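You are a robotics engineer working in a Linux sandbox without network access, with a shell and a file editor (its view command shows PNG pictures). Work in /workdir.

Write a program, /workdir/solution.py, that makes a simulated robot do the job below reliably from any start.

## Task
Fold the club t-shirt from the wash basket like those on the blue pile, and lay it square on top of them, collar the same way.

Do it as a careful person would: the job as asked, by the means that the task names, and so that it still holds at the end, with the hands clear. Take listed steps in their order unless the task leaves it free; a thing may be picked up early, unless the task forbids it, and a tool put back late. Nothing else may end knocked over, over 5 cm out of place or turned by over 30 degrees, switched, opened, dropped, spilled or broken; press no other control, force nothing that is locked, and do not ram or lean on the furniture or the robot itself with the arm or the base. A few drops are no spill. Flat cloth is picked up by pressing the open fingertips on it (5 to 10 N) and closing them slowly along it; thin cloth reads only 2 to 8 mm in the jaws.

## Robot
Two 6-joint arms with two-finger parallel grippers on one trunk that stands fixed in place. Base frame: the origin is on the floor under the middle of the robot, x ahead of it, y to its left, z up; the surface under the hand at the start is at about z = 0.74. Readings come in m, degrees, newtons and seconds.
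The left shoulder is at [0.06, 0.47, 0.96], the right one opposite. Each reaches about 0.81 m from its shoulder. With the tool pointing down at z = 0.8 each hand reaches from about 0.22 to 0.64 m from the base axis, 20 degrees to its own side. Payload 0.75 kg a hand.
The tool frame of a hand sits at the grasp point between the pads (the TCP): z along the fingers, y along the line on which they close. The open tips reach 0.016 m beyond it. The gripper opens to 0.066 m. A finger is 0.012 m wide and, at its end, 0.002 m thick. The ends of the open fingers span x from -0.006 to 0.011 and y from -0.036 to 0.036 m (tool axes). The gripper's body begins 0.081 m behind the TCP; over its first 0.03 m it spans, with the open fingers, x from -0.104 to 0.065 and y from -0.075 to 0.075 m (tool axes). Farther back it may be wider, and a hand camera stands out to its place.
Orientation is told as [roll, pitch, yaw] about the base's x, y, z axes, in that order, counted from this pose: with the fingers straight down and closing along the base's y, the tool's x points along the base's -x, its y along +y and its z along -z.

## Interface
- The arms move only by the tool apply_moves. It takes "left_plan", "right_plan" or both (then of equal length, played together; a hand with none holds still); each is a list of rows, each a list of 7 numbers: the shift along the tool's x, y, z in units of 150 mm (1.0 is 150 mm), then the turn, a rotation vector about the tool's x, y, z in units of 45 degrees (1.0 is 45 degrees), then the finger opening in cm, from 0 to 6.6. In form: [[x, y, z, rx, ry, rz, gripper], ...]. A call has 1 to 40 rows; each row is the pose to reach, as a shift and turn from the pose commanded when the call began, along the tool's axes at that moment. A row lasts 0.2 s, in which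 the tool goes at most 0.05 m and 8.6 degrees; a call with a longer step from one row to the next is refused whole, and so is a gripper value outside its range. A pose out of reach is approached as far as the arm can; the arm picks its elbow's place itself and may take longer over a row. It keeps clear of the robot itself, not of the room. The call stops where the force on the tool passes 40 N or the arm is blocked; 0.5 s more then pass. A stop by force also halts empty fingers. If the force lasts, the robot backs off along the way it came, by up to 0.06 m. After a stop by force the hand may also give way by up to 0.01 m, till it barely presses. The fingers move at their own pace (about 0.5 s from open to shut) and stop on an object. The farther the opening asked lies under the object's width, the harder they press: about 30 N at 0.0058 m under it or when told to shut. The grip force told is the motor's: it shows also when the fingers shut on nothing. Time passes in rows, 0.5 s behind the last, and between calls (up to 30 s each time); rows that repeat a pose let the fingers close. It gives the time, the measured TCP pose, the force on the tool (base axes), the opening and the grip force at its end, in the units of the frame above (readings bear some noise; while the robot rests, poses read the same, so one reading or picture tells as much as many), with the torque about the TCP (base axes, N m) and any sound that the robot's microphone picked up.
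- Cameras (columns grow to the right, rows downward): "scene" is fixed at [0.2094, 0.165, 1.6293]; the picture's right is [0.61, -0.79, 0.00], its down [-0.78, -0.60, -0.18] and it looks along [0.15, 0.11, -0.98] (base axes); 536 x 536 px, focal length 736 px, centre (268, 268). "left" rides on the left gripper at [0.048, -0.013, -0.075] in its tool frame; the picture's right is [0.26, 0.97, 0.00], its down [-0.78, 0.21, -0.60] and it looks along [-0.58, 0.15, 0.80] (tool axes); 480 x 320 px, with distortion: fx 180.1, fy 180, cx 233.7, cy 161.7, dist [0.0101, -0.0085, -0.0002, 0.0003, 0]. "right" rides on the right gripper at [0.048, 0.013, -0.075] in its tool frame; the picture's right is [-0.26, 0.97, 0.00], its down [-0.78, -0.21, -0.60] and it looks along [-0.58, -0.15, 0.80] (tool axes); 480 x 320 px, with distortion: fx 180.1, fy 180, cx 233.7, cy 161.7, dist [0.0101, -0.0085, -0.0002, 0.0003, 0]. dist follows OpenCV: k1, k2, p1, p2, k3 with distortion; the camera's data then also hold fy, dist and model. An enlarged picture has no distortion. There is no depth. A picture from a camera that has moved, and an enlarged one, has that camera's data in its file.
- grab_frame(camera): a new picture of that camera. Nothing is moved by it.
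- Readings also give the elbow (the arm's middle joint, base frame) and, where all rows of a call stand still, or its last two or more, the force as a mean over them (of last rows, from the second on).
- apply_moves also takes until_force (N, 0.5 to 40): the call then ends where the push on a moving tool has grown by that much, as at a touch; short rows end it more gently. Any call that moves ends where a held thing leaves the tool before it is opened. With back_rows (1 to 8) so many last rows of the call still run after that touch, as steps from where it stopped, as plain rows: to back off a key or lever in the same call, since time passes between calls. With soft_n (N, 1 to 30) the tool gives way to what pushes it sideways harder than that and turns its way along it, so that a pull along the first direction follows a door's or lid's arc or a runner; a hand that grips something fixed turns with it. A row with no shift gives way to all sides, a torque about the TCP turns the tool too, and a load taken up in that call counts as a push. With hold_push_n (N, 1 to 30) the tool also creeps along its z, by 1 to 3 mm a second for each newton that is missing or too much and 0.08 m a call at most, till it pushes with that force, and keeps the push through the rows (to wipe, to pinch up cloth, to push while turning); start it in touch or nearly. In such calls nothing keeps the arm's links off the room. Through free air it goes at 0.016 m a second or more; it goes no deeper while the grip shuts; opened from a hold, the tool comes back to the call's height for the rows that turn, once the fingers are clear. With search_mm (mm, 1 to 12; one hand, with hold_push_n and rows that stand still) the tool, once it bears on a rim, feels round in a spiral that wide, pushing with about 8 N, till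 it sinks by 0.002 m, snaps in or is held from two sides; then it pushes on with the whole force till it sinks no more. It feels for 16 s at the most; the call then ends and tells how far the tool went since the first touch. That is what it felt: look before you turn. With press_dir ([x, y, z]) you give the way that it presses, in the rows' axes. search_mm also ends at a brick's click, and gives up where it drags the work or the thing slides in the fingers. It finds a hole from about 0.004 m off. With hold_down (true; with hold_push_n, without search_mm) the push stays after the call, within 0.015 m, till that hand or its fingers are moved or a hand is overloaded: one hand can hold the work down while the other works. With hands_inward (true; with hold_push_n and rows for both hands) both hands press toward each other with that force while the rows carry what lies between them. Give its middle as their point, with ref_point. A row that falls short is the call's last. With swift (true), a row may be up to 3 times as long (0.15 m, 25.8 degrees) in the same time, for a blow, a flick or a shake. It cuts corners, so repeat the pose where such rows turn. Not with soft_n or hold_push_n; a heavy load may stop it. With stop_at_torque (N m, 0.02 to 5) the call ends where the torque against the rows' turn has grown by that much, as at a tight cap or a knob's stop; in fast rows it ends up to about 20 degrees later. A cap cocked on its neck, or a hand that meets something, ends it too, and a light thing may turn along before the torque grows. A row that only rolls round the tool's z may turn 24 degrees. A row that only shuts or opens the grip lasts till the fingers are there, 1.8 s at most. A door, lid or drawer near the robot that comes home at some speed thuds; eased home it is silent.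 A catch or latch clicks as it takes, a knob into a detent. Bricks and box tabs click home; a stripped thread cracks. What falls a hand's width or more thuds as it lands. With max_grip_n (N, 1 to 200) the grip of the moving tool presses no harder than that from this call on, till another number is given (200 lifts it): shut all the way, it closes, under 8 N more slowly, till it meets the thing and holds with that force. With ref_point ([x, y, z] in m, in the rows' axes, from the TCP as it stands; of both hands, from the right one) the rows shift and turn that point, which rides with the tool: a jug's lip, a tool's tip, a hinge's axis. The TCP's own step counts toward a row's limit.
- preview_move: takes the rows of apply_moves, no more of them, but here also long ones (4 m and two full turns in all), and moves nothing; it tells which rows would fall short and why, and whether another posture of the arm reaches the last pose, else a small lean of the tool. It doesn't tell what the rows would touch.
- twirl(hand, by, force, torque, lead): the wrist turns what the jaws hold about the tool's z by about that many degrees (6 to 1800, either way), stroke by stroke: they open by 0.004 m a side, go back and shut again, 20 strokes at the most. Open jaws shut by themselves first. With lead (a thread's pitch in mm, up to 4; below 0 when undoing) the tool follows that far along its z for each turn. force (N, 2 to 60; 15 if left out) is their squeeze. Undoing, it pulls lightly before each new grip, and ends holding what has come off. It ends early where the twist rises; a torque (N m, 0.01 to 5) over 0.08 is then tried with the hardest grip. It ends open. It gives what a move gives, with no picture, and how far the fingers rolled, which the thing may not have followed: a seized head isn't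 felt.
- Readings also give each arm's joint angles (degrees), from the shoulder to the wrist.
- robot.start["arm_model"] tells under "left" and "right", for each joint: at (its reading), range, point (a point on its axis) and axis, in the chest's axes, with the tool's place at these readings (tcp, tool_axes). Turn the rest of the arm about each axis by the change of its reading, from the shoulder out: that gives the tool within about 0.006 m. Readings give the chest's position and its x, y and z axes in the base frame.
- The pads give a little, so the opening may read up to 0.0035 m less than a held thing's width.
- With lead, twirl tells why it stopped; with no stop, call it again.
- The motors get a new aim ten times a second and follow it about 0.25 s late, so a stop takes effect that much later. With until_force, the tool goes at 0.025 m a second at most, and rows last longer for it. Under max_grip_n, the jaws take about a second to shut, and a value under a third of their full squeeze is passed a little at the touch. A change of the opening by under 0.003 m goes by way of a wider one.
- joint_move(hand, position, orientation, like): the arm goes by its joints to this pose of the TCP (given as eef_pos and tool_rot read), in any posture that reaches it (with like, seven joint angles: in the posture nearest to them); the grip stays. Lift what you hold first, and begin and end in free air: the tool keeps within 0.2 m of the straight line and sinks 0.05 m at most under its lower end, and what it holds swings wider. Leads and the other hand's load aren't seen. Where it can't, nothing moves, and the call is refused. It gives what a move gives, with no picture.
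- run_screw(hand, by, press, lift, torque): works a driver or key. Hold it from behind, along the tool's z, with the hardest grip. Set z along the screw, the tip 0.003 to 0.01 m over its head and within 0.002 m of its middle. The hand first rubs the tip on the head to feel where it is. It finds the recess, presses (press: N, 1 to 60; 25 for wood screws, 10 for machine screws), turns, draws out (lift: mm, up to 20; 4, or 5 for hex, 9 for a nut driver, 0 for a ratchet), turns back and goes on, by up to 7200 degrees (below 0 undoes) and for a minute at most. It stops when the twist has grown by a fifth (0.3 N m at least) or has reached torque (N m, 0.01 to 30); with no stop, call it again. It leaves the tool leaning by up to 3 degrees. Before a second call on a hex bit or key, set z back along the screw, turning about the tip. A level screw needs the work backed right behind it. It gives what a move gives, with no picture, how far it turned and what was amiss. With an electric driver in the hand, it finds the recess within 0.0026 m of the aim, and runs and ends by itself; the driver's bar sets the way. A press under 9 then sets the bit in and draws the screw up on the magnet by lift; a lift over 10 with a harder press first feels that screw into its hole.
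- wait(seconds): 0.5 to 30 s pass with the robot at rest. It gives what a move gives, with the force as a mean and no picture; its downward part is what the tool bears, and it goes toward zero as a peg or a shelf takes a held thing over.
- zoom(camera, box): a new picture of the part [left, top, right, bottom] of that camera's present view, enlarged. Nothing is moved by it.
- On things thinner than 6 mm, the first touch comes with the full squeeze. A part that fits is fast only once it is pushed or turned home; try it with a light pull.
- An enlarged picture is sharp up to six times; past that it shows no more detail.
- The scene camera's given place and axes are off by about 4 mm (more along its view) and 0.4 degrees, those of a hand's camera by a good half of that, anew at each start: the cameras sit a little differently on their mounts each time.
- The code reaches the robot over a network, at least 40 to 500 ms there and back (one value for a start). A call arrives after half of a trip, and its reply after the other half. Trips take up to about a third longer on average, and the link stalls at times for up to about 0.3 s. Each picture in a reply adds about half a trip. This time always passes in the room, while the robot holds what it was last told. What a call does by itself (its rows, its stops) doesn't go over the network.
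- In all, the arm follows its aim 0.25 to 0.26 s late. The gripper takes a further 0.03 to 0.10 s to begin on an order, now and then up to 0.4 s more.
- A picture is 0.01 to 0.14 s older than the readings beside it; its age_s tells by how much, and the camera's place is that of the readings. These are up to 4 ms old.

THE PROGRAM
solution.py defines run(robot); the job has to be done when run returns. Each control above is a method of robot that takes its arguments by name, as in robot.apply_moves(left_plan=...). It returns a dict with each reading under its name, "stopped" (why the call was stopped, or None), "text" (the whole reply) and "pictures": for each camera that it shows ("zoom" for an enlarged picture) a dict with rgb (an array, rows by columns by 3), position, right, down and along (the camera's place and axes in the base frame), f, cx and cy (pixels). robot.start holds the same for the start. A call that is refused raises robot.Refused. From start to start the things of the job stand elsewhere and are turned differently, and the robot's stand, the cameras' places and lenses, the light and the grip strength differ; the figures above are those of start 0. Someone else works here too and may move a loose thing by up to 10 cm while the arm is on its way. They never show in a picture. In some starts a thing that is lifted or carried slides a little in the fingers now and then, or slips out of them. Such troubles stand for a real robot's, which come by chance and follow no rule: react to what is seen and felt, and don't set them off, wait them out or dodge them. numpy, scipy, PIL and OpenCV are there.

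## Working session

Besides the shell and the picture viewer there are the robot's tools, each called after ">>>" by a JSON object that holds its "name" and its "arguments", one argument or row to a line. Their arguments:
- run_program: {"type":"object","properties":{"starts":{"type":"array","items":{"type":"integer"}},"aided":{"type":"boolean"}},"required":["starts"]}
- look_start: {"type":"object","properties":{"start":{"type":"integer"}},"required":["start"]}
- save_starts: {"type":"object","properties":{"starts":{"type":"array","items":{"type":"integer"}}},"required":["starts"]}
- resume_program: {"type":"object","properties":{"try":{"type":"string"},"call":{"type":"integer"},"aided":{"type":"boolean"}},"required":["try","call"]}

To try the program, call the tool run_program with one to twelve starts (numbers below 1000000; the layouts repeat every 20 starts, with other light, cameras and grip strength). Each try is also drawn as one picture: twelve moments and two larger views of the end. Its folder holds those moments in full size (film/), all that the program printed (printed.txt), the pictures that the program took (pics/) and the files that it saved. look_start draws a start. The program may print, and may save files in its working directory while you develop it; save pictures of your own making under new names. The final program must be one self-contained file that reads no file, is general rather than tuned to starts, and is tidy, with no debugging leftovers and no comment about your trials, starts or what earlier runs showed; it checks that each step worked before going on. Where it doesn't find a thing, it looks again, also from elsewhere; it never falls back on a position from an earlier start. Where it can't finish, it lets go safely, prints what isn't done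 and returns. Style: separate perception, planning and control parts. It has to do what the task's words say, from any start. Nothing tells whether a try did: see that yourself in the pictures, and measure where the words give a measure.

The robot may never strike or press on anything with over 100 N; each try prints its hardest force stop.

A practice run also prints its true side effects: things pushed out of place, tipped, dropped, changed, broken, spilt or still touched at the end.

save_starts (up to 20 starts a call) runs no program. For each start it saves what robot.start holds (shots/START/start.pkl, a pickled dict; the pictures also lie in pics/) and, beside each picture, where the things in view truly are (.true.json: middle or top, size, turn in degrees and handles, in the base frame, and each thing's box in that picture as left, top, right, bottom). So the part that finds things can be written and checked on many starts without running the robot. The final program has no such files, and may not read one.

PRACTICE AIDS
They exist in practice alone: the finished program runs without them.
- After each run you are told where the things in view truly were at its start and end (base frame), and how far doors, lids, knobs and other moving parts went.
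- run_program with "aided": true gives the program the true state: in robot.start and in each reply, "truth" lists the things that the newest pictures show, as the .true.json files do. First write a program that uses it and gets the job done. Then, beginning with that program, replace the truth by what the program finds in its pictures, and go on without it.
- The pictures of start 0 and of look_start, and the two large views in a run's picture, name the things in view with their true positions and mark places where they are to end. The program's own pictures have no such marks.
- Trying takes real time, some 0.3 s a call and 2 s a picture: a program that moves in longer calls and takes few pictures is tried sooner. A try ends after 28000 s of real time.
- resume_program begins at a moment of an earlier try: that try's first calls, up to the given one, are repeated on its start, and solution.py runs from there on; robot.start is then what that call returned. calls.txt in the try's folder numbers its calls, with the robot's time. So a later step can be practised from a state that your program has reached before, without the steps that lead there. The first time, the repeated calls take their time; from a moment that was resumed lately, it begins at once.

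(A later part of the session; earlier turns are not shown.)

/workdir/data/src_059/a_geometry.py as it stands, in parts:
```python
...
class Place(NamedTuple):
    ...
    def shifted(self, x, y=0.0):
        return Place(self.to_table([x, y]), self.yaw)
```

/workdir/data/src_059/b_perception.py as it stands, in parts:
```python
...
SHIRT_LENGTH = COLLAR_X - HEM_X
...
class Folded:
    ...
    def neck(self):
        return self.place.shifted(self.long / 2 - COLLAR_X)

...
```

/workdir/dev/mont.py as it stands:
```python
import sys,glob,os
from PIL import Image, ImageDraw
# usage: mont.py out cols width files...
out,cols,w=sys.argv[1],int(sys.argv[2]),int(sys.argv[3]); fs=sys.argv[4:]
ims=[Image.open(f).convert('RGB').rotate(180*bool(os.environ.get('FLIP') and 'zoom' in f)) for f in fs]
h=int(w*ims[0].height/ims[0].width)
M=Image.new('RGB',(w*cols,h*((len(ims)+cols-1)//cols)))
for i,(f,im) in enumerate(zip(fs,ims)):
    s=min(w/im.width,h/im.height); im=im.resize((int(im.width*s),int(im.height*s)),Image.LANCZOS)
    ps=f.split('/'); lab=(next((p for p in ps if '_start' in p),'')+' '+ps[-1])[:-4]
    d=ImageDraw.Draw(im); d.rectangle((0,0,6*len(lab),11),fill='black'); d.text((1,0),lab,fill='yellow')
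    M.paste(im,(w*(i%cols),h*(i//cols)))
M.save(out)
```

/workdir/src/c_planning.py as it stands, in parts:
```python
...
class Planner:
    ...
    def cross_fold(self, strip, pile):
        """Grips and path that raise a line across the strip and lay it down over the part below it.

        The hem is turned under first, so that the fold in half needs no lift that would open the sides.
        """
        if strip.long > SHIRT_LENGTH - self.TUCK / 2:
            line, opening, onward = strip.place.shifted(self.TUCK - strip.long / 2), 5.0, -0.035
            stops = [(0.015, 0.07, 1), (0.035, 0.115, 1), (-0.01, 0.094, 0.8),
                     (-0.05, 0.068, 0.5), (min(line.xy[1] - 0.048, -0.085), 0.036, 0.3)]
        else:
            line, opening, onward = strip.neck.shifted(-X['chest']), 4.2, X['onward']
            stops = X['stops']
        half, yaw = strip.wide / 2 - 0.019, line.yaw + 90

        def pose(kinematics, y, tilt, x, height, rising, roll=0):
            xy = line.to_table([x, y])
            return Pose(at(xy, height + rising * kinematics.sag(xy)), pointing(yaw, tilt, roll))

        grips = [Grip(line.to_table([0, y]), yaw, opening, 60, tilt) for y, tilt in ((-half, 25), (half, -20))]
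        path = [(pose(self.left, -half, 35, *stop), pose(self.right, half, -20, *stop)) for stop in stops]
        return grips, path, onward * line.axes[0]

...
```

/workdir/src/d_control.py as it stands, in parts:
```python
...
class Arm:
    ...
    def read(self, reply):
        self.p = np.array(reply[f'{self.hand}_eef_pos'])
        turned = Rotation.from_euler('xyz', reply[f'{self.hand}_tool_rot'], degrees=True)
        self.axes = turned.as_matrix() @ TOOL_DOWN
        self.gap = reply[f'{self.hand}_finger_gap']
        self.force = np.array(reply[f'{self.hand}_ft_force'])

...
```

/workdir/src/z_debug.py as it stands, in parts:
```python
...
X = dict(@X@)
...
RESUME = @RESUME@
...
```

View /tmp/m.png

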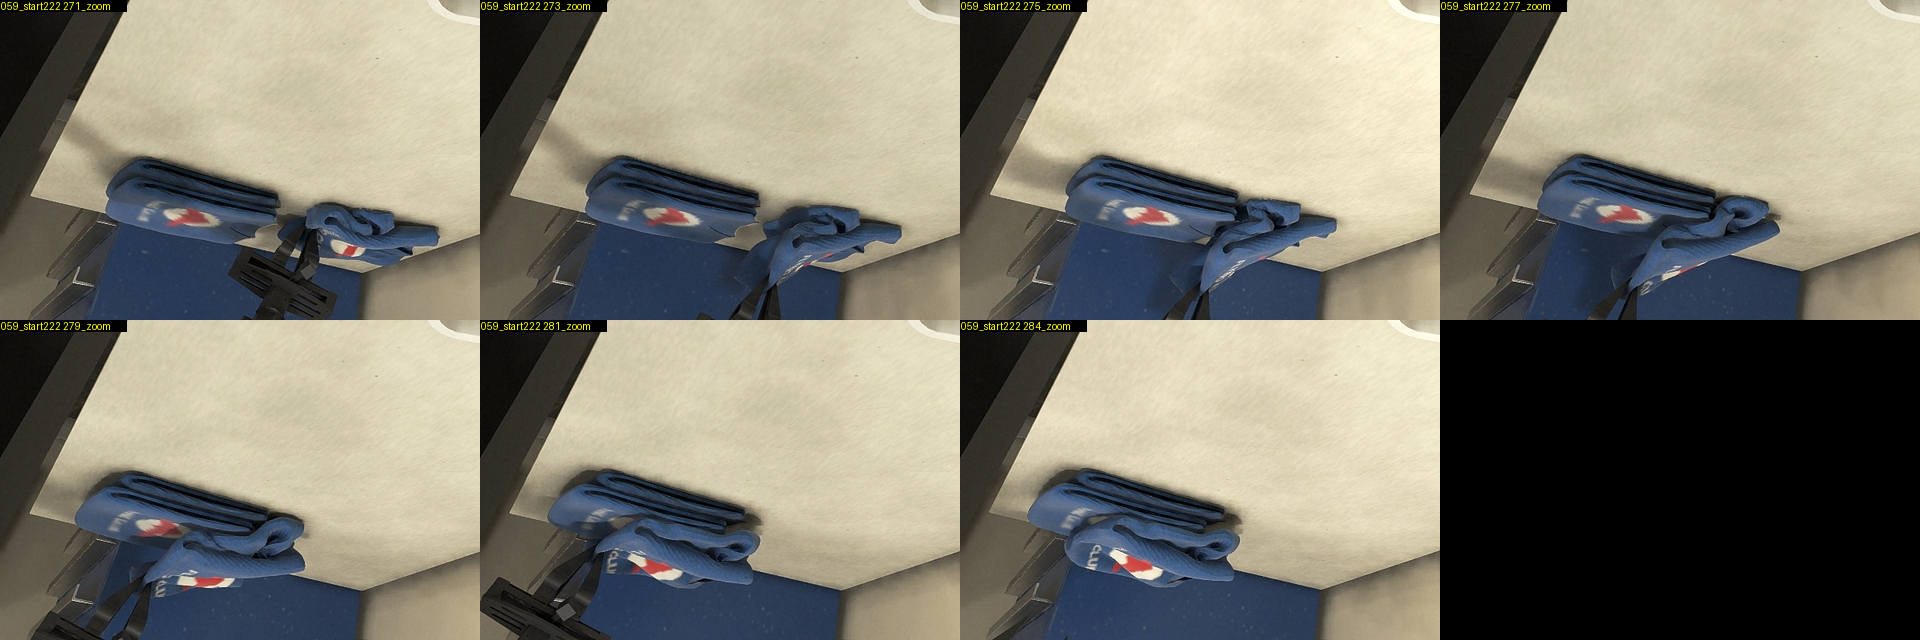

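```bash
cd /workdir && for r in runs/048_* runs/049_*; do echo == $r; grep -E 'FOLDED \|(strip|packet)' $r/log.txt | head -2 | cut -c1-260; done; F=""; for r in runs/048_* runs/049_*; do F="$F $(ls $r/d*strip*.png 2>/dev/null| tail -1) $(ls $r/d*packet*.png 2>/dev/null | head -1)"; done; python3 dev/mont.py /tmp/m.png 6 320 $F; ls runs/019* runs/020* runs/021* | head -80
```

```text
== runs/048_start140
FOLDED |strip [ 0.418 -0.154] -105.7|L 0.415 W 0.170 b 0.023 d 0.016|em [0.008 0.016] TRUE [[0.453, 0.03, 0.747], [0.412, 0.045, 0.742], [0.389, -0.292, 0.753], [0.314, -0.253, 0.741]] neck [0.374, -0.344, 0.742] top 0.773
FOLDED |packet [ 0.45  -0.041] -101.2|L 0.237 W 0.209 b 0.015 d 0.017|em [0.006 0.025] TRUE [[0.484, -0.084, 0.742], [0.346, -0.048, 0.742], [0.44, -0.094, 0.748], [0.409, -0.066, 0.744]] neck [0.459, -0.145, 0.742] top 0.786
== runs/048_start142
FOLDED |strip [ 0.398 -0.155] -104.2|L 0.429 W 0.174 b 0.010 d 0.010|em [-0.001  0.003] TRUE [[0.476, 0.055, 0.741], [0.435, 0.056, 0.741], [0.399, -0.301, 0.747], [0.324, -0.242, 0.741]] neck [0.355, -0.348, 0.742] top 0.766
FOLDED |packet [ 0.429 -0.042] -101.7|L 0.231 W 0.209 b 0.007 d 0.014|em [-0.004  0.005] TRUE [[0.475, -0.072, 0.741], [0.337, -0.079, 0.748], [0.448, -0.087, 0.744], [0.42, -0.068, 0.752]] neck [0.427, -0.138, 0.742] top 0.781
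== runs/048_start143
FOLDED |strip [ 0.395 -0.15 ] -105.4|L 0.426 W 0.186 b 0.010 d 0.010|em [-0.003  0.01 ] TRUE [[0.503, 0.058, 0.742], [0.439, 0.051, 0.742], [0.386, -0.291, 0.745], [0.336, -0.221, 0.741]] neck [0.364, -0.347, 0.742] top 0.767
FOLDED |packet [ 0.436 -0.037] -102.1|L 0.222 W 0.212 b 0.008 d 0.015|em [-0.005  0.011] TRUE [[0.476, -0.059, 0.741], [0.363, -0.085, 0.75], [0.424, -0.086, 0.749], [0.433, -0.047, 0.748]] neck [0.449, -0.132, 0.742] top 0.783
== runs/048_start144
FOLDED |strip [ 0.402 -0.132] -103.8|L 0.430 W 0.176 b 0.012 d 0.014|em [-0.002  0.02 ] TRUE [[0.471, 0.075, 0.742], [0.453, 0.052, 0.741], [0.388, -0.288, 0.75], [0.328, -0.221, 0.741]] neck [0.386, -0.34, 0.742] top 0.763
FOLDED |packet [ 0.446 -0.02 ] -104.0|L 0.245 W 0.197 b 0.014 d 0.017|em [-0.01   0.027] TRUE [[0.48, -0.097, 0.742], [0.375, -0.033, 0.751], [0.447, -0.09, 0.741], [0.434, -0.02, 0.746]] neck [0.472, -0.134, 0.742] top 0.787
== runs/048_start148
FOLDED |strip [ 0.393 -0.159] -104.6|L 0.435 W 0.182 b 0.007 d 0.012|em [-0.004  0.01 ] TRUE [[0.471, 0.048, 0.749], [0.436, 0.046, 0.742], [0.388, -0.306, 0.745], [0.324, -0.237, 0.741]] neck [0.364, -0.357, 0.742] top 0.763
FOLDED |packet [ 0.433 -0.054] -99.7|L 0.227 W 0.205 b 0.007 d 0.011|em [-0.005  0.013] TRUE [[0.468, -0.113, 0.746], [0.365, -0.095, 0.741], [0.44, -0.104, 0.747], [0.442, -0.075, 0.75]] neck [0.44, -0.149, 0.742] top 0.779
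== runs/048_start150
FOLDED |strip [ 0.41  -0.141] -106.2|L 0.435 W 0.202 b 0.018 d 0.015|em [-0.01  0.01] TRUE [[0.571, 0.059, 0.744], [0.426, 0.053, 0.741], [0.377, -0.296, 0.742], [0.355, -0.216, 0.741]] neck [0.38, -0.348, 0.742] top 0.766
FOLDED |packet [ 0.451 -0.03 ] -107.2|L 0.239 W 0.237 b 0.012 d 0.020|em [-0.01   0.017] TRUE [[0.525, -0.073, 0.742], [0.366, -0.034, 0.753], [0.405, -0.091, 0.741], [0.461, -0.037, 0.745]] neck [0.466, -0.139, 0.742] top 0.786
== runs/049_start162
== runs/049_start163
FOLDED |strip [ 0.388 -0.144] -106.4|L 0.427 W 0.162 b 0.008 d 0.009|em [0.    0.007] TRUE [[0.469, 0.055, 0.742], [0.42, 0.058, 0.742], [0.412, -0.293, 0.752], [0.3, -0.24, 0.741]] neck [0.352, -0.346, 0.742] top 0.765
FOLDED |packet [ 0.414 -0.037] -108.6|L 0.227 W 0.192 b 0.023 d 0.015|em [-0.006  0.021] TRUE [[0.429, -0.084, 0.741], [0.316, -0.036, 0.756], [0.428, -0.108, 0.754], [0.381, -0.055, 0.746]] neck [0.426, -0.142, 0.742] top 0.779
== runs/049_start164
FOLDED |strip [ 0.399 -0.147] -103.5|L 0.429 W 0.161 b 0.010 d 0.015|em [-0.002  0.014] TRUE [[0.434, 0.068, 0.742], [0.429, 0.065, 0.748], [0.412, -0.289, 0.746], [0.299, -0.248, 0.741]] neck [0.362, -0.341, 0.742] top 0.764
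FOLDED |packet [ 0.428 -0.038] -105.5|L 0.234 W 0.204 b 0.018 d 0.018|em [-0.011  0.03 ] TRUE [[0.41, -0.092, 0.743], [0.362, -0.059, 0.747], [0.409, -0.103, 0.75], [0.401, -0.079, 0.745]] neck [0.441, -0.136, 0.742] top 0.775
== runs/049_start166
FOLDED |strip [ 0.407 -0.148] -105.5|L 0.437 W 0.178 b 0.011 d 0.016|em [-0.004 -0.007] TRUE [[0.501, 0.07, 0.742], [0.428, 0.056, 0.747], [0.419, -0.297, 0.75], [0.327, -0.228, 0.741]] neck [0.351, -0.339, 0.742] top 0.765
FOLDED |packet [ 0.448 -0.049] -99.2|L 0.220 W 0.213 b 0.022 d 0.022|em [-0.008 -0.005] TRUE [[0.5, -0.058, 0.741], [0.401, -0.064, 0.745], [0.416, -0.125, 0.742], [0.428, -0.058, 0.755]] neck [0.434, -0.138, 0.742] top 0.78
== runs/049_start168
FOLDED |strip [ 0.398 -0.149] -106.1|L 0.435 W 0.160 b 0.007 d 0.005|em [-0.001  0.009] TRUE [[0.463, 0.056, 0.742], [0.44, 0.056, 0.742], [0.416, -0.284, 0.753], [0.293, -0.255, 0.741]] neck [0.344, -0.347, 0.742] top 0.765
FOLDED |packet [ 0.432 -0.037] -104.3|L 0.232 W 0.201 b 0.008 d 0.012|em [0.    0.006] TRUE [[0.464, -0.122, 0.743], [0.356, -0.073, 0.742], [0.452, -0.094, 0.76], [0.398, -0.079, 0.749]] neck [0.413, -0.139, 0.742] top 0.781
== runs/049_start170
FOLDED |strip [ 0.396 -0.146] -106.1|L 0.421 W 0.168 b 0.010 d 0.020|em [-0.     0.006] TRUE [[0.432, 0.028, 0.742], [0.466, 0.031, 0.745], [0.4, -0.291, 0.749], [0.333, -0.243, 0.744]] neck [0.353, -0.338, 0.742] top 0.772
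FOLDED |packet [ 0.443 -0.043] -104.9|L 0.244 W 0.190 b 0.011 d 0.015|em [-0.01   0.008] TRUE [[0.432, -0.073, 0.742], [0.432, -0.059, 0.746], [0.456, -0.1, 0.748], [0.426, -0.069, 0.745]] neck [0.428, -0.153, 0.742] top 0.786
runs/019_start12:
calls.txt
film
film.png
log.txt
pics
printed.txt
solution.py

runs/020_start12:
calls.txt
film
film.png
log.txt
pics
printed.txt
solution.py

runs/021_start12:
calls.txt
film
film.png
log.txt
pics
printed.txt
solution.py
```

View /tmp/m.png

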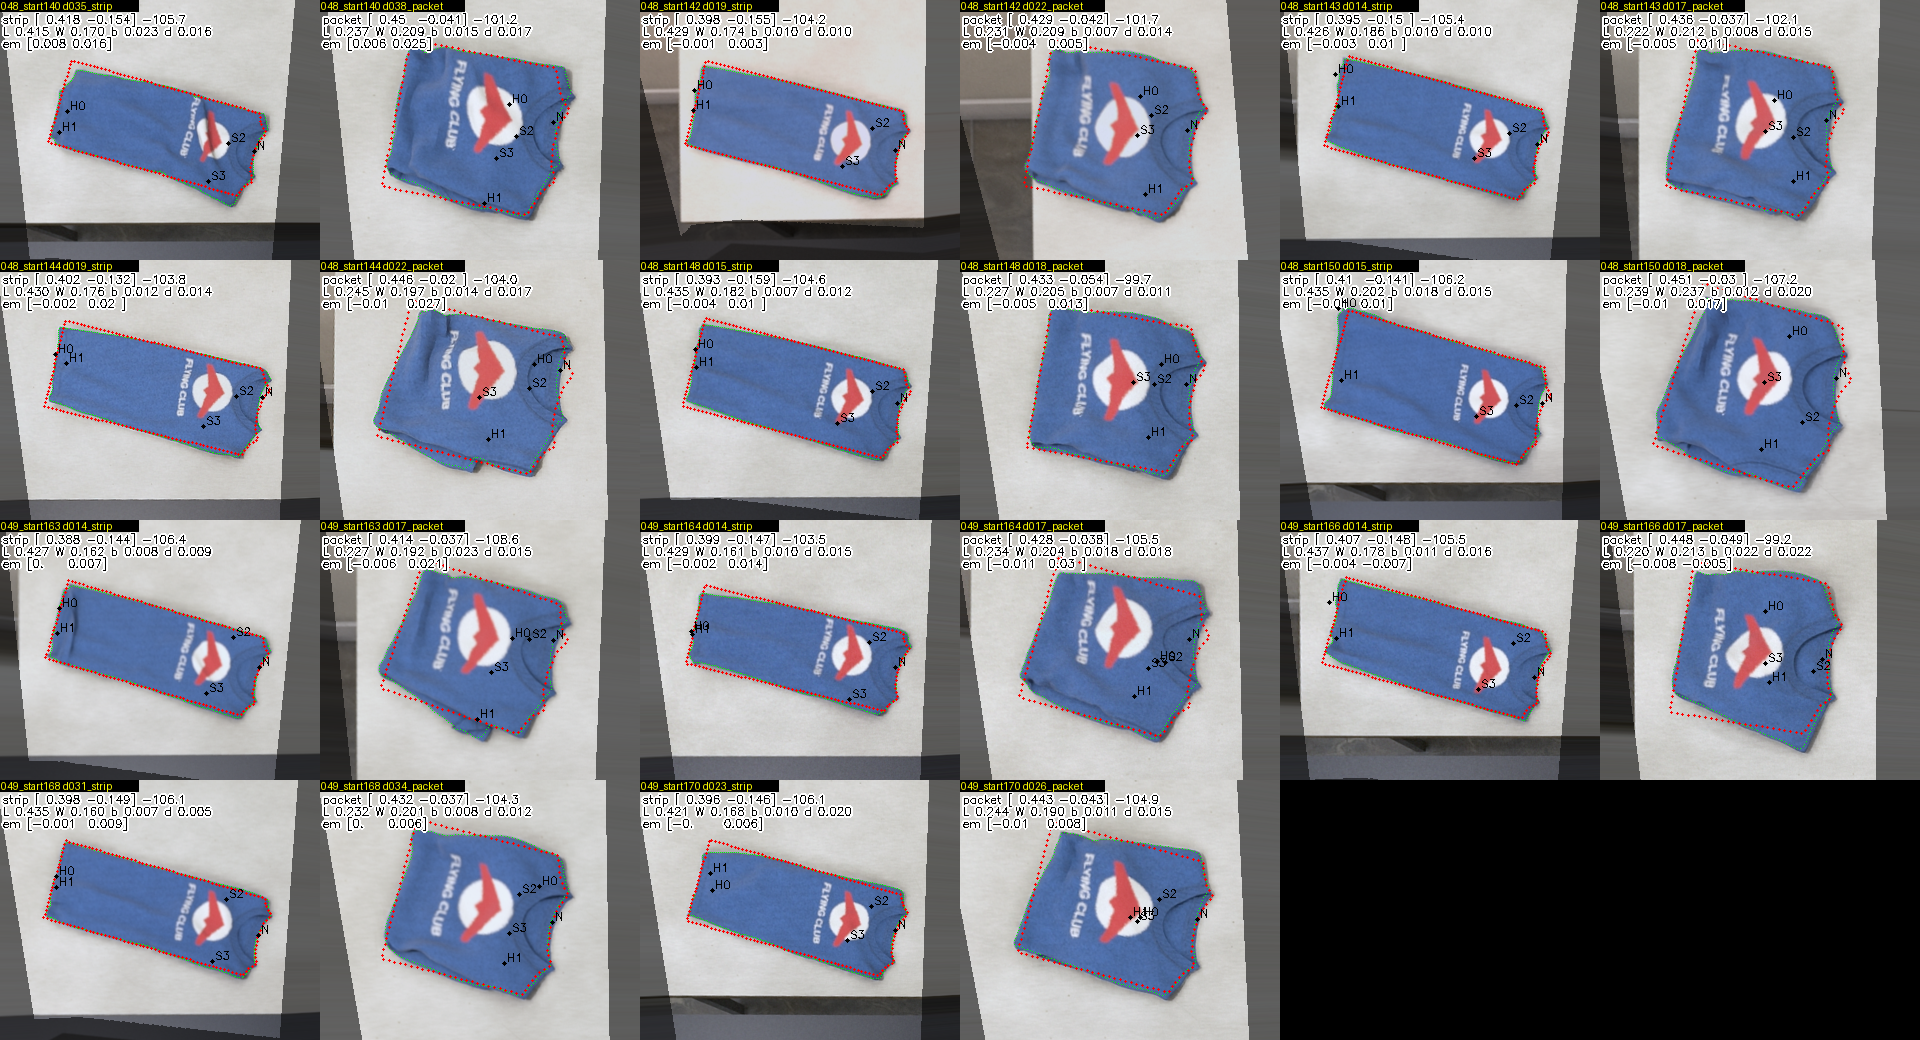

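```bash
cd /workdir && for r in 021 022 023 024 025 029 035 043 044; do echo == $r; grep -ho "top[_z]*['\":= ]*[0-9.]\+" runs/${r}_*/log.txt runs/${r}_*/printed.txt | tr '\n' ' ' | cut -c1-400; echo; done; ls runs/021_start12/pics; tail -30 runs/021_start12/log.txt | cut -c1-220; tail -50 runs/021_start12/solution.py
```

```text
== 021
top 0.762 top 0.778 top 0.792 

== 022
top 0.83 

== 023

== 024
top 0.836 

== 025
top 0.806 top 0.827 

== 029
top 0.891 top 0.782 top 0.782 

== 035
top 0.926 top 0.888 top 0.777 

== 043
top 0.815 

== 044
top 0.812 

095_scene.json
095_scene.png
102_left.json
102_left.png
106_scene.json
106_scene.png
116_scene.json
116_scene.png
122_right.json
122_right.png
125_right.json
125_right.png
128_scene.json
128_scene.png
184.2 l [0.57 0.04 0.89] e[-11  -1 -34] F[ 1 -1 -1] tilt 24 gap 50.3 t26 
184.2 r [ 0.66  -0.351  0.89 ] e[ -7   2 -24] F[ 2  0 -1] tilt 13 gap 50.0 t26 
187.9 l [0.33 0.42 1.04] e[ 1  2 -2] F[2 0 0] tilt 0 gap 50.3 t2 
187.9 r [ 0.261 -0.356  1.329] e[-4  0 -2] F[1 0 2] tilt 27 gap 0.0 t2 
 corners [[0.481, 0.025, 0.748], [0.318, -0.008, 0.745], [0.312, -0.335, 0.741], [0.5, -0.321, 0.753]] neck [0.557, -0.391, 0.742] open 0.76 top 0.762
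191.9 l [ 0.331 -0.024  0.843] e[-12  -2 -12] F[-2  2 -1] tilt 0 gap 36.4 t3 
191.9 r [ 0.321 -0.321  0.843] e[ 2  0 -1] F[0 0 1] tilt 0 gap 36.0 t3 
193.3 l [ 0.331 -0.024  0.783] e[-8 -3 -5] F[ 0 -1  1] tilt 0 gap 36.4 t1 
193.3 r [ 0.321 -0.321  0.783] e[ 2 -1  0] F[1 0 1] tilt 0 gap 36.0 t1 
194.8 l [ 0.34  -0.021  0.76 ] e[-10  -1  -2] F[-2  2  6] tilt 0 gap 36.0 t5 
194.8 r [ 0.32  -0.32   0.755] e[ 3 -1  3] F[-1 -3 14] tilt 0 gap 36.4 t5 
200.6 l [ 0.34  -0.021  0.76 ] e[-6 -1 -3] F[-1  4  6] tilt 0 gap 2.7 t34 
200.6 r [ 0.32  -0.32   0.755] e[3 0 3] F[-2 -2 15] tilt 0 gap 4.9 t34 
204.1 l [0.469 0.004 0.772] e[-9 -3 -8] F[ 0 -1  2] tilt 13 gap 2.7 t29 
204.1 r [ 0.552 -0.275  0.772] e[-4  3 -6] F[-4 -2  1] tilt 19 gap 4.4 t29 
211.0 l [0.498 0.01  0.872] e[-12   1 -31] F[ 0  0 -1] tilt 16 gap 29.8 t28 
211.0 r [ 0.581 -0.269  0.872] e[ -5   3 -25] F[1 0 0] tilt 9 gap 30.4 t28 
214.4 l [0.33 0.42 1.04] e[-1 -5 -4] F[1 0 1] tilt 0 gap 49.8 t4 
214.4 r [ 0.261 -0.356  1.329] e[-2 -3 -2] F[1 1 1] tilt 27 gap 0.0 t4 
 corners [[0.469, 0.03, 0.75], [0.452, 0.011, 0.749], [0.531, -0.284, 0.756], [0.492, -0.318, 0.751]] neck [0.55, -0.387, 0.742] open 0.52 top 0.778
218.5 r [0.463 0.009 0.844] e[ -2  -2 -13] F[-3 -3  0] tilt 22 gap 50.3 t3 
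219.9 r [0.463 0.009 0.784] e[-1 -1 -5] F[0 1 2] tilt 22 gap 50.3 t1 
221.2 r [0.465 0.01  0.761] e[-2 -1 -2] F[-3 -3  5] tilt 22 gap 50.3 t4 
222.2 r [0.465 0.01  0.758] e[-1  0  1] F[-3 -4  8] tilt 22 gap 50.3 t6 
224.6 r [0.465 0.01  0.758] e[1 2 1] F[-2 -1  8] tilt 22 gap 4.1 t12 
229.6 r [ 0.538 -0.333  0.785] e[-7  2 -6] F[-3 -1  2] tilt 34 gap 4.1 t26 
231.9 r [ 0.545 -0.362  0.885] e[ -6   3 -20] F[ 0  0 -1] tilt 34 gap 29.9 t11 
235.6 l [0.33 0.42 1.04] e[-2 -4 -4] F[ 2 -1  0] tilt 0 gap 49.8 t5 
235.6 r [ 0.261 -0.356  1.329] e[-2 -1 -6] F[ 0  0 -2] tilt 27 gap 0.0 t5 
 corners [[0.544, -0.318, 0.78], [0.53, -0.349, 0.777], [0.531, -0.278, 0.757], [0.49, -0.312, 0.748]] neck [0.548, -0.38, 0.742] open 0.26 top 0.792
import sys; sys.path.insert(0,'/workdir/dev')
from ex import *
def run(robot):
    L,A=resumed(robot)
    u,v=heading(-69),heading(21)
    pl=np.array([0.41,-0.004])+0.016*u-0.082*v; pr=np.array([0.56,-0.396])-0.104*v-0.035*u
    pinch({L:(pl,-69),A:(pr,111)},4.0,{L:-80,A:100})
    sp=np.linalg.norm((L.p-A.p)[:2])+0.012
    def P(xy,b,hl,hr,g=None,s=0): return (at(xy,hl),pointing(b,15),g),(at(np.array(xy)+(sp+s)*np.sqrt(1-((hl-hr)/sp)**2)*heading(b),hr),pointing(b+180,15),g)
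    go2(L,A,[P([.38,-.02],-77,.2,.2),P([.23,-.04],-85,.38,.40)]); robot.grab_frame(camera='left')
    go2(L,A,[P([.23,-.04],-85,.29,.35),P([.56,.03],-77,.03,.03),P([.56,.03],-77,.03,.03,5.0),P([.57,.04],-77,.15,.15,s=.02)])
    s=finish(robot,L,A); C=np.array(s['own_corners'])[:,:2]; nk=np.array(s['neck'][:2])
    if MOCK: nk=np.array([.576,-.385]); C[1]=[.33,-.01]; C[2]=[.33,-.35]
    u=heading(bearing(nk-C[1])-20.7); v=heading(bearing(u)+90)
    flip(robot,L,A,C[1]+0.018*u+0.010*v,C[2]+0.012*v-0.012*u,u,v,0.14,0.235)
    s=finish(robot,L,A); C=np.array(s['own_corners'])[:,:2]; nk=np.array(s['neck'][:2]); h=C[:2].mean(0)
    if MOCK: nk=np.array([.576,-.385]); h=np.array([.48,.02])
    u=unit(nk-h); p=h+0.012*u
    pinch({A:(p,bearing(u))},5.0); robot.grab_frame(camera='right'); R=A.R; ws=[]
    for t in (30,60,90,120,150,180):
        c,s=(1-np.cos(np.radians(t)))/2,np.sin(np.radians(t))
        ws.append((at(p+0.35*c*u,0.02+0.025*c+0.13*s),turn(np.cross(UP,v3(u)),12*t/180)@R))
    move({A:ws},step=0.03); robot.grab_frame(camera='right')
    move({A:[(None,None,3.0),(A.p+0.1*UP+0.03*v3(u),)]})
    finish(robot,L,A)
```

View /workdir/runs/021_start12/film.png

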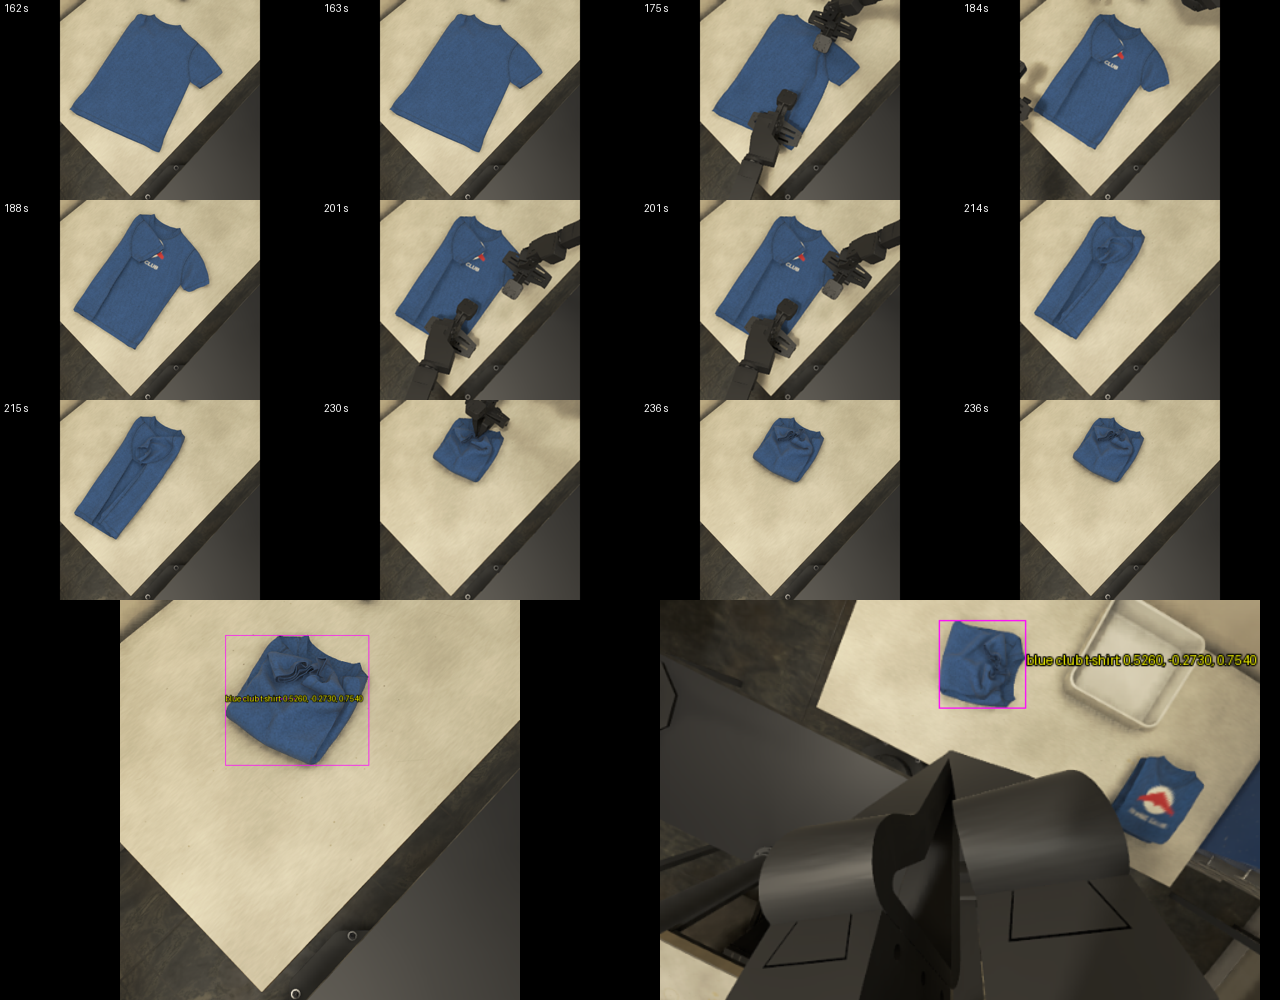

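```bash
cd /workdir && grep '^  [0-9]' runs/060_start223/log.txt | cut -c1-130 | sed -n '5,70p'; grep -A30 'STEP halve' runs/054_start181/log.txt | grep '^  [0-9]' | cut -c1-130 | sed -n '7,22p'
```

```text
  179.8 l [ 0.321 -0.075  0.804] e[-5  0 -2] F[ 0 -2  1] tilt 24 gap 50.1 q[ 72  54  55 -24  62  70] t1
  179.8 r [ 0.455 -0.098  0.804] e[-3  1 -3] F[1 1 1] tilt 18 gap 50.1 q[39 60 43 13 90 47] t1
  181.1 l [ 0.33  -0.075  0.775] e[-5  4 -7] F[-1  3  1] tilt 24 gap 50.1 q[ 70  58  55 -24  59  71] t3
  181.1 r [ 0.459 -0.101  0.776] e[-5  1 -4] F[0 0 1] tilt 18 gap 50.1 q[38 63 43 13 87 46] t3
  182.1 l [ 0.33  -0.079  0.759] e[-1  1  4] F[-1  5  9] tilt 24 gap 50.2 q[ 70  60  52 -25  58  71] t6
  182.1 r [ 0.461 -0.102  0.76 ] e[-6  2  3] F[-4 -4  9] tilt 18 gap 50.1 q[38 64 42 13 87 45] t6
  187.6 l [ 0.33  -0.079  0.759] e[-1 -1  5] F[-2  1  8] tilt 24 gap 4.2 q[ 70  60  52 -25  58  71] t41
  187.6 r [ 0.461 -0.102  0.76 ] e[-3  3  3] F[-1  0 10] tilt 18 gap 7.2 q[38 64 41 14 87 45] t41
  189.2 l [ 0.319 -0.11   0.886] e[ 0  4 -9] F[0 4 0] tilt 35 gap 4.2 q[ 75  55  42 -33  71  73] t16
  189.2 r [ 0.451 -0.135  0.879] e[ -3   1 -17] F[3 3 0] tilt 20 gap 6.1 q[36 51 50 14 96 45] t16
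  191.9 l [0.348 0.058 0.783] e[ -4   2 -11] F[ 1 -4  0] tilt 35 gap 4.0 q[ 66  38 101 -55  35 100] t33
  191.9 r [0.48  0.032 0.786] e[-3 -3 -9] F[-3 -2  1] tilt 19 gap 4.7 q[48 67 33  7 64 59] t33
  194.1 l [0.344 0.094 0.903] e[  0   7 -15] F[ 1  0 -1] tilt 35 gap 40.0 q[ 64  18 106 -42  44  82] t19
  194.1 r [0.496 0.065 0.906] e[ -7  -1 -31] F[0 0 0] tilt 31 gap 39.6 q[50 62 27  3 64 63] t19
  196.6 l [0.25 0.6  1.07] e[ 5  0 -3] F[2 1 1] tilt 0 gap 36.0 q[-34 -23 112   0  92  -4] t2
  196.6 r [ 0.109 -0.275  1.459] e[-1  2 -2] F[ 0  0 -2] tilt 61 gap 65.7 q[ 78 -19  32  -1 106 142] t2
  201.6 l [ 0.331 -0.149  0.873] e[ -9   3 -12] F[-2  3  0] tilt 42 gap 42.0 q[ 74  52  54 -33  45  53] t3
  201.6 r [ 0.469 -0.166  0.874] e[ 0  2 -3] F[1 1 0] tilt 20 gap 41.7 q[32 50 49 12 97 39] t3
  202.6 l [ 0.331 -0.149  0.803] e[-5  1 -6] F[1 0 1] tilt 42 gap 42.0 q[ 73  59  54 -39  39  60] t1
  202.6 r [ 0.469 -0.166  0.804] e[-1  2 -3] F[0 0 1] tilt 20 gap 41.7 q[32 55 54 12 88 37] t1
  203.7 l [ 0.34  -0.153  0.778] e[-6  4 -9] F[-1  3  2] tilt 42 gap 42.0 q[ 73  63  51 -39  38  60] t2
  203.7 r [ 0.468 -0.168  0.776] e[-2  2 -2] F[2 1 1] tilt 20 gap 41.7 q[32 56 56 12 84 36] t2
  204.7 l [ 0.342 -0.156  0.766] e[-5  1  1] F[-2  4  6] tilt 42 gap 42.1 q[ 73  65  48 -39  38  60] t9
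  204.7 r [ 0.469 -0.167  0.764] e[-4  2  1] F[-3 -3  8] tilt 20 gap 41.6 q[32 58 56 12 83 36] t9
  210.2 l [ 0.342 -0.156  0.766] e[ 1  1 -1] F[0 1 6] tilt 42 gap 0.0 q[ 72  65  48 -39  38  60] t58
  210.2 r [ 0.469 -0.167  0.764] e[-2  2  1] F[-3 -2  8] tilt 20 gap 7.2 q[32 58 55 12 84 36] t58
  212.2 l [ 0.342 -0.156  0.764] e[0 0 1] F[0 0 4] tilt 42 gap 2.0 q[ 72  65  48 -39  37  60] t24
  213.6 l [ 0.338 -0.133  0.863] e[  3   4 -11] F[0 5 0] tilt 33 gap 2.0 q[ 73  66  25 -28  72  68] t12
  213.6 r [ 0.47  -0.146  0.854] e[ -6  -5 -24] F[0 0 0] tilt 20 gap 5.9 q[34 56 46 13 96 40] t12
  215.5 l [ 0.346 -0.063  0.984] e[  1  -1 -19] F[ 3 -5  0] tilt 35 gap 2.0 q[ 71  45  44 -32  78  67] t13
  215.5 r [ 0.478 -0.076  0.983] e[ -3   1 -23] F[-1 -1 -2] tilt 10 gap 5.9 q[40 52 27 10 99 50] t13
  217.5 l [0.362 0.066 0.886] e[ -1   1 -12] F[ 3 -1 -1] tilt 35 gap 2.0 q[ 64  26  97 -41  46  82] t15
  217.5 r [0.494 0.053 0.892] e[ -8   0 -14] F[-5 -3  0] tilt 27 gap 5.7 q[49 62 25  6 68 59] t15
  219.0 l [ 0.351 -0.024  0.876] e[ 2  8 -7] F[0 2 1] tilt 36 gap 2.0 q[ 68  35  84 -39  44  87] t13
  219.0 r [ 0.483 -0.037  0.877] e[ -6   2 -23] F[2 3 0] tilt 7 gap 4.0 q[45 61 29  5 87 54] t13
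  220.2 l [ 0.346 -0.068  0.86 ] e[ 2  8 -7] F[0 3 0] tilt 40 gap 2.0 q[ 69  40  79 -39  36  94] t8
  220.2 r [ 0.478 -0.081  0.859] e[-4  3 -5] F[-2 -1  0] tilt 6 gap 3.9 q[43 62 28  2 97 53] t8
  221.5 l [ 0.349 -0.045  0.793] e[ 2  8 -6] F[0 3 1] tilt 36 gap 2.0 q[ 69  46  79 -44  39  96] t9
  221.5 r [ 0.48  -0.058  0.794] e[-5 -3 -9] F[-4 -3  1] tilt 6 gap 3.9 q[43 68 29  5 88 52] t9
  222.6 l [ 0.349 -0.045  0.793] e[ 2  7 -5] F[0 2 1] tilt 36 gap 2.0 q[ 69  46  79 -44  39  96] t8
  222.6 r [ 0.48  -0.058  0.794] e[-4 -3 -9] F[-3 -3  0] tilt 6 gap 3.9 q[43 68 29  5 88 52] t8
  223.4 l [ 0.349 -0.045  0.792] e[ 3  7 -4] F[1 2 1] tilt 36 gap 2.0 q[ 69  46  79 -44  39  96] t7
  223.4 r [ 0.48  -0.058  0.793] e[-4 -3 -9] F[-4 -3  2] tilt 6 gap 3.9 q[43 68 28  5 88 52] t7
  225.6 l [ 0.336 -0.064  0.912] e[  0   5 -24] F[ 0  0 -1] tilt 36 gap 39.9 q[ 71  40  69 -34  54  83] t18
  225.6 r [ 0.488 -0.079  0.913] e[ -4   1 -23] F[0 1 0] tilt 5 gap 39.9 q[41 58 27  5 97 50] t18
  228.6 l [0.25 0.6  1.07] e[5 0 0] F[2 0 1] tilt 0 gap 35.9 q[-33 -23 111   0  93  -4] t4
  228.6 r [ 0.109 -0.275  1.459] e[ 2  2 -1] F[ 0  0 -3] tilt 61 gap 65.9 q[ 72 -18  30   4 107 141] t4
  172.9 l [ 0.331 -0.131  0.782] e[  2   7 -14] F[-1  3  1] tilt 38 gap 50.1 q[ 74  63  50 -38  49  70] t3
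  172.9 r [ 0.474 -0.154  0.774] e[ 2 -3 -1] F[ 0 -1  0] tilt 20 gap 49.9 q[32 58 52 14 84 43] t3
  174.0 l [ 0.33  -0.135  0.766] e[ 6  5 -1] F[-1  4  8] tilt 38 gap 49.9 q[ 74  65  47 -39  49  70] t10
  174.0 r [ 0.475 -0.151  0.757] e[-1 -5 -2] F[-3 -2  2] tilt 20 gap 49.9 q[32 60 52 14 83 43] t10
  174.9 r [ 0.475 -0.151  0.755] e[-1 -5  0] F[-4 -3  5] tilt 20 gap 50.1 q[32 61 52 14 83 43] t11
  180.8 l [ 0.33  -0.135  0.766] e[ 5  2 -3] F[-1 -1  7] tilt 38 gap 4.1 q[ 74  65  46 -39  48  71] t48
  180.8 r [ 0.475 -0.151  0.755] e[-1 -3  0] F[-2 -2  5] tilt 20 gap 6.2 q[32 61 52 14 83 43] t48
  182.3 l [ 0.335 -0.113  0.892] e[  1   5 -26] F[ 2 -4  0] tilt 35 gap 3.7 q[ 73  57  41 -32  68  67] t11
  182.3 r [ 0.48  -0.139  0.885] e[-2 -2 -7] F[-4 -3  0] tilt 20 gap 6.0 q[ 33  56  37  15 102  48] t11
  184.8 l [0.373 0.032 0.788] e[ -1   4 -14] F[ 2 -2  0] tilt 35 gap 3.7 q[ 64  41  93 -51  34  89] t17
  184.8 r [0.518 0.006 0.79 ] e[-7  1 -4] F[0 1 1] tilt 20 gap 5.1 q[45 67 32  7 63 59] t17
  186.9 l [0.372 0.067 0.908] e[ -1   6 -19] F[ 0 -1 -1] tilt 35 gap 39.8 q[ 62  23  99 -39  42  72] t12
  186.9 r [0.536 0.038 0.91 ] e[ -9   0 -34] F[0 0 0] tilt 33 gap 40.0 q[47 62 28  3 61 64] t12
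  190.0 l [0.25 0.6  1.07] e[ 3 -1 -4] F[1 1 1] tilt 0 gap 35.7 q[-34 -24 112   0  92  -4] t2
  190.0 r [ 0.109 -0.275  1.459] e[ 3  1 -1] F[-1 -1  0] tilt 61 gap 66.0 q[ 69 -19  33   7 106 140] t2
  193.7 r [ 0.447 -0.016  0.876] e[-4  0 -9] F[-2 -2  0] tilt 4 gap 66.0 q[ 49  58  32   2  88 154] t2
```

```bash
cd /workdir && cat dev/sub.py dev/build.py && cd dev && PYTHONPATH=. python3 - <<'E'
from sub import *
s=open('/workdir/src/c_planning.py').read()
a=s.index("        if strip.long > SHIRT_LENGTH - self.TUCK / 2:"); b=s.index("        half, yaw = strip.wide / 2 - 0.019")
s=s[:a]+'''        line, opening, onward = strip.neck.shifted(X['top'] - pile.long), X['hopen'], X['onward']
        stops = X['stops']
        if RESUME and strip.place.xy[1] < -0.2: line, onward, stops = strip.place.shifted(-0.19), -0.01, [(0, .03, .5), (-.02, .03, .5), (-.05, .03, .5)]  #DBG
'''+s[b:]
open('/workdir/src/c_planning.py','w').write(s)
E
cd ..; cat > dev/X.txt <<'E'
inside=.012, open=4.4, roll=20, force=7.0, end=.004, h=(.102,.114,.122,.117,.094,.076),
top=0.0, hopen=5.0, onward=-.03, stops=[(.02,.07,.8),(.045,.125,.7),(-.025,.125,.5),(-.095,.12,.4),(-.165,.112,.4),(-.21,.08,.35),(-.24,.04,.3)]
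E
python3 dev/build.py loose=3 clock=560 stop=return_basket,spread resume=runs/057_start223
```

```text
import glob
def sub(old,new,n=1):
    hits=[(f,open(f).read()) for f in glob.glob('/workdir/src/*.py')]; hits=[(f,s) for f,s in hits if old in s]
    assert sum(s.count(old) for f,s in hits)==n,(old[:70],[(f,s.count(old)) for f,s in hits])
    for f,s in hits: open(f,'w').write(s.replace(old,new))
def between(a,b,new):
    hits=[(f,open(f).read()) for f in glob.glob('/workdir/src/*.py')]; hits=[(f,s) for f,s in hits if a in s]
    assert len(hits)==1 and hits[0][1].count(a)==1,(a,len(hits))
    f,s=hits[0]; i=s.index(a); j=s.index(b,i+1) if b else len(s); open(f,'w').write(s[:i]+new+s[j:])
"""build.py final | build.py [stop=a,b] [clock=N] [resume=runs/xxx]"""
import sys,glob,os
opt=dict(a.split('=') for a in sys.argv[1:] if '=' in a); final='final' in sys.argv
parts=[open(f).read().rstrip('\n') for f in sorted(glob.glob('/workdir/src/[a-y]_*.py'))]
s='\n\n\n'.join(parts)+'\n'
if final: s=''.join(l for l in s.splitlines(True) if not l.rstrip().endswith('#DBG'))
else:
    s+='\n\n'+open('/workdir/src/z_debug.py').read().replace('@STOP@',repr(opt.get('stop','').split(','))).replace('@X@',open('/workdir/dev/X.txt').read()).replace('@CLOCK@',opt.get('clock','600')).replace('@LOOSE@',opt.get('loose','0')).replace('@RESUME@',repr(opt.get('resume') and os.path.abspath(opt['resume'])))
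open(opt.get('out','/workdir/solution.py'),'w').write(s); compile(s,'solution.py','exec'); print(len(s.splitlines()),'lines')
1833 lines
```

>>> {"name": "resume_program", "arguments": {
  "try": "057_start223",
  "call": 100,
  "aided": true
}}

```text
start 223: the program ran to its end; ended at 255 s after 73 calls; force stops 0; side effects: none; picture: runs/061_start223/film.png
truly, at the start (base frame, m): blue club t-shirt middle [0.437, -0.105, 0.776], its own corners (two of the hem, then the upper outer ends) [[0.398, -0.122, 0.746], [0.435, -0.076, 0.745], [0.45, -0.014, 0.745], [0.449, -0.165, 0.745]], the middle of its top edge [0.478, -0.055, 0.769], 20% lying open; wash basket middle [0.429, -0.099, 0.77], turned -118.0 degrees
truly, at the end (base frame, m): blue club t-shirt middle [0.346, -0.5, 0.755], its own corners (two of the hem, then the upper outer ends) [[0.323, -0.494, 0.741], [0.333, -0.527, 0.741], [0.396, -0.437, 0.753], [0.392, -0.539, 0.743]], the middle of its top edge [0.472, -0.497, 0.742], 28% lying open; folded blue t-shirt middle [0.381, -0.835, 0.75], turned -91.0 degrees; folded blue t-shirt middle [0.383, -0.838, 0.771], turned -89.0 degrees; wash basket middle [0.647, -0.659, 0.77], turned -89.0 degrees
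fold_across: stopped in row 11 (left hand): the arm was blocked; the commanded pose is now the measu
```

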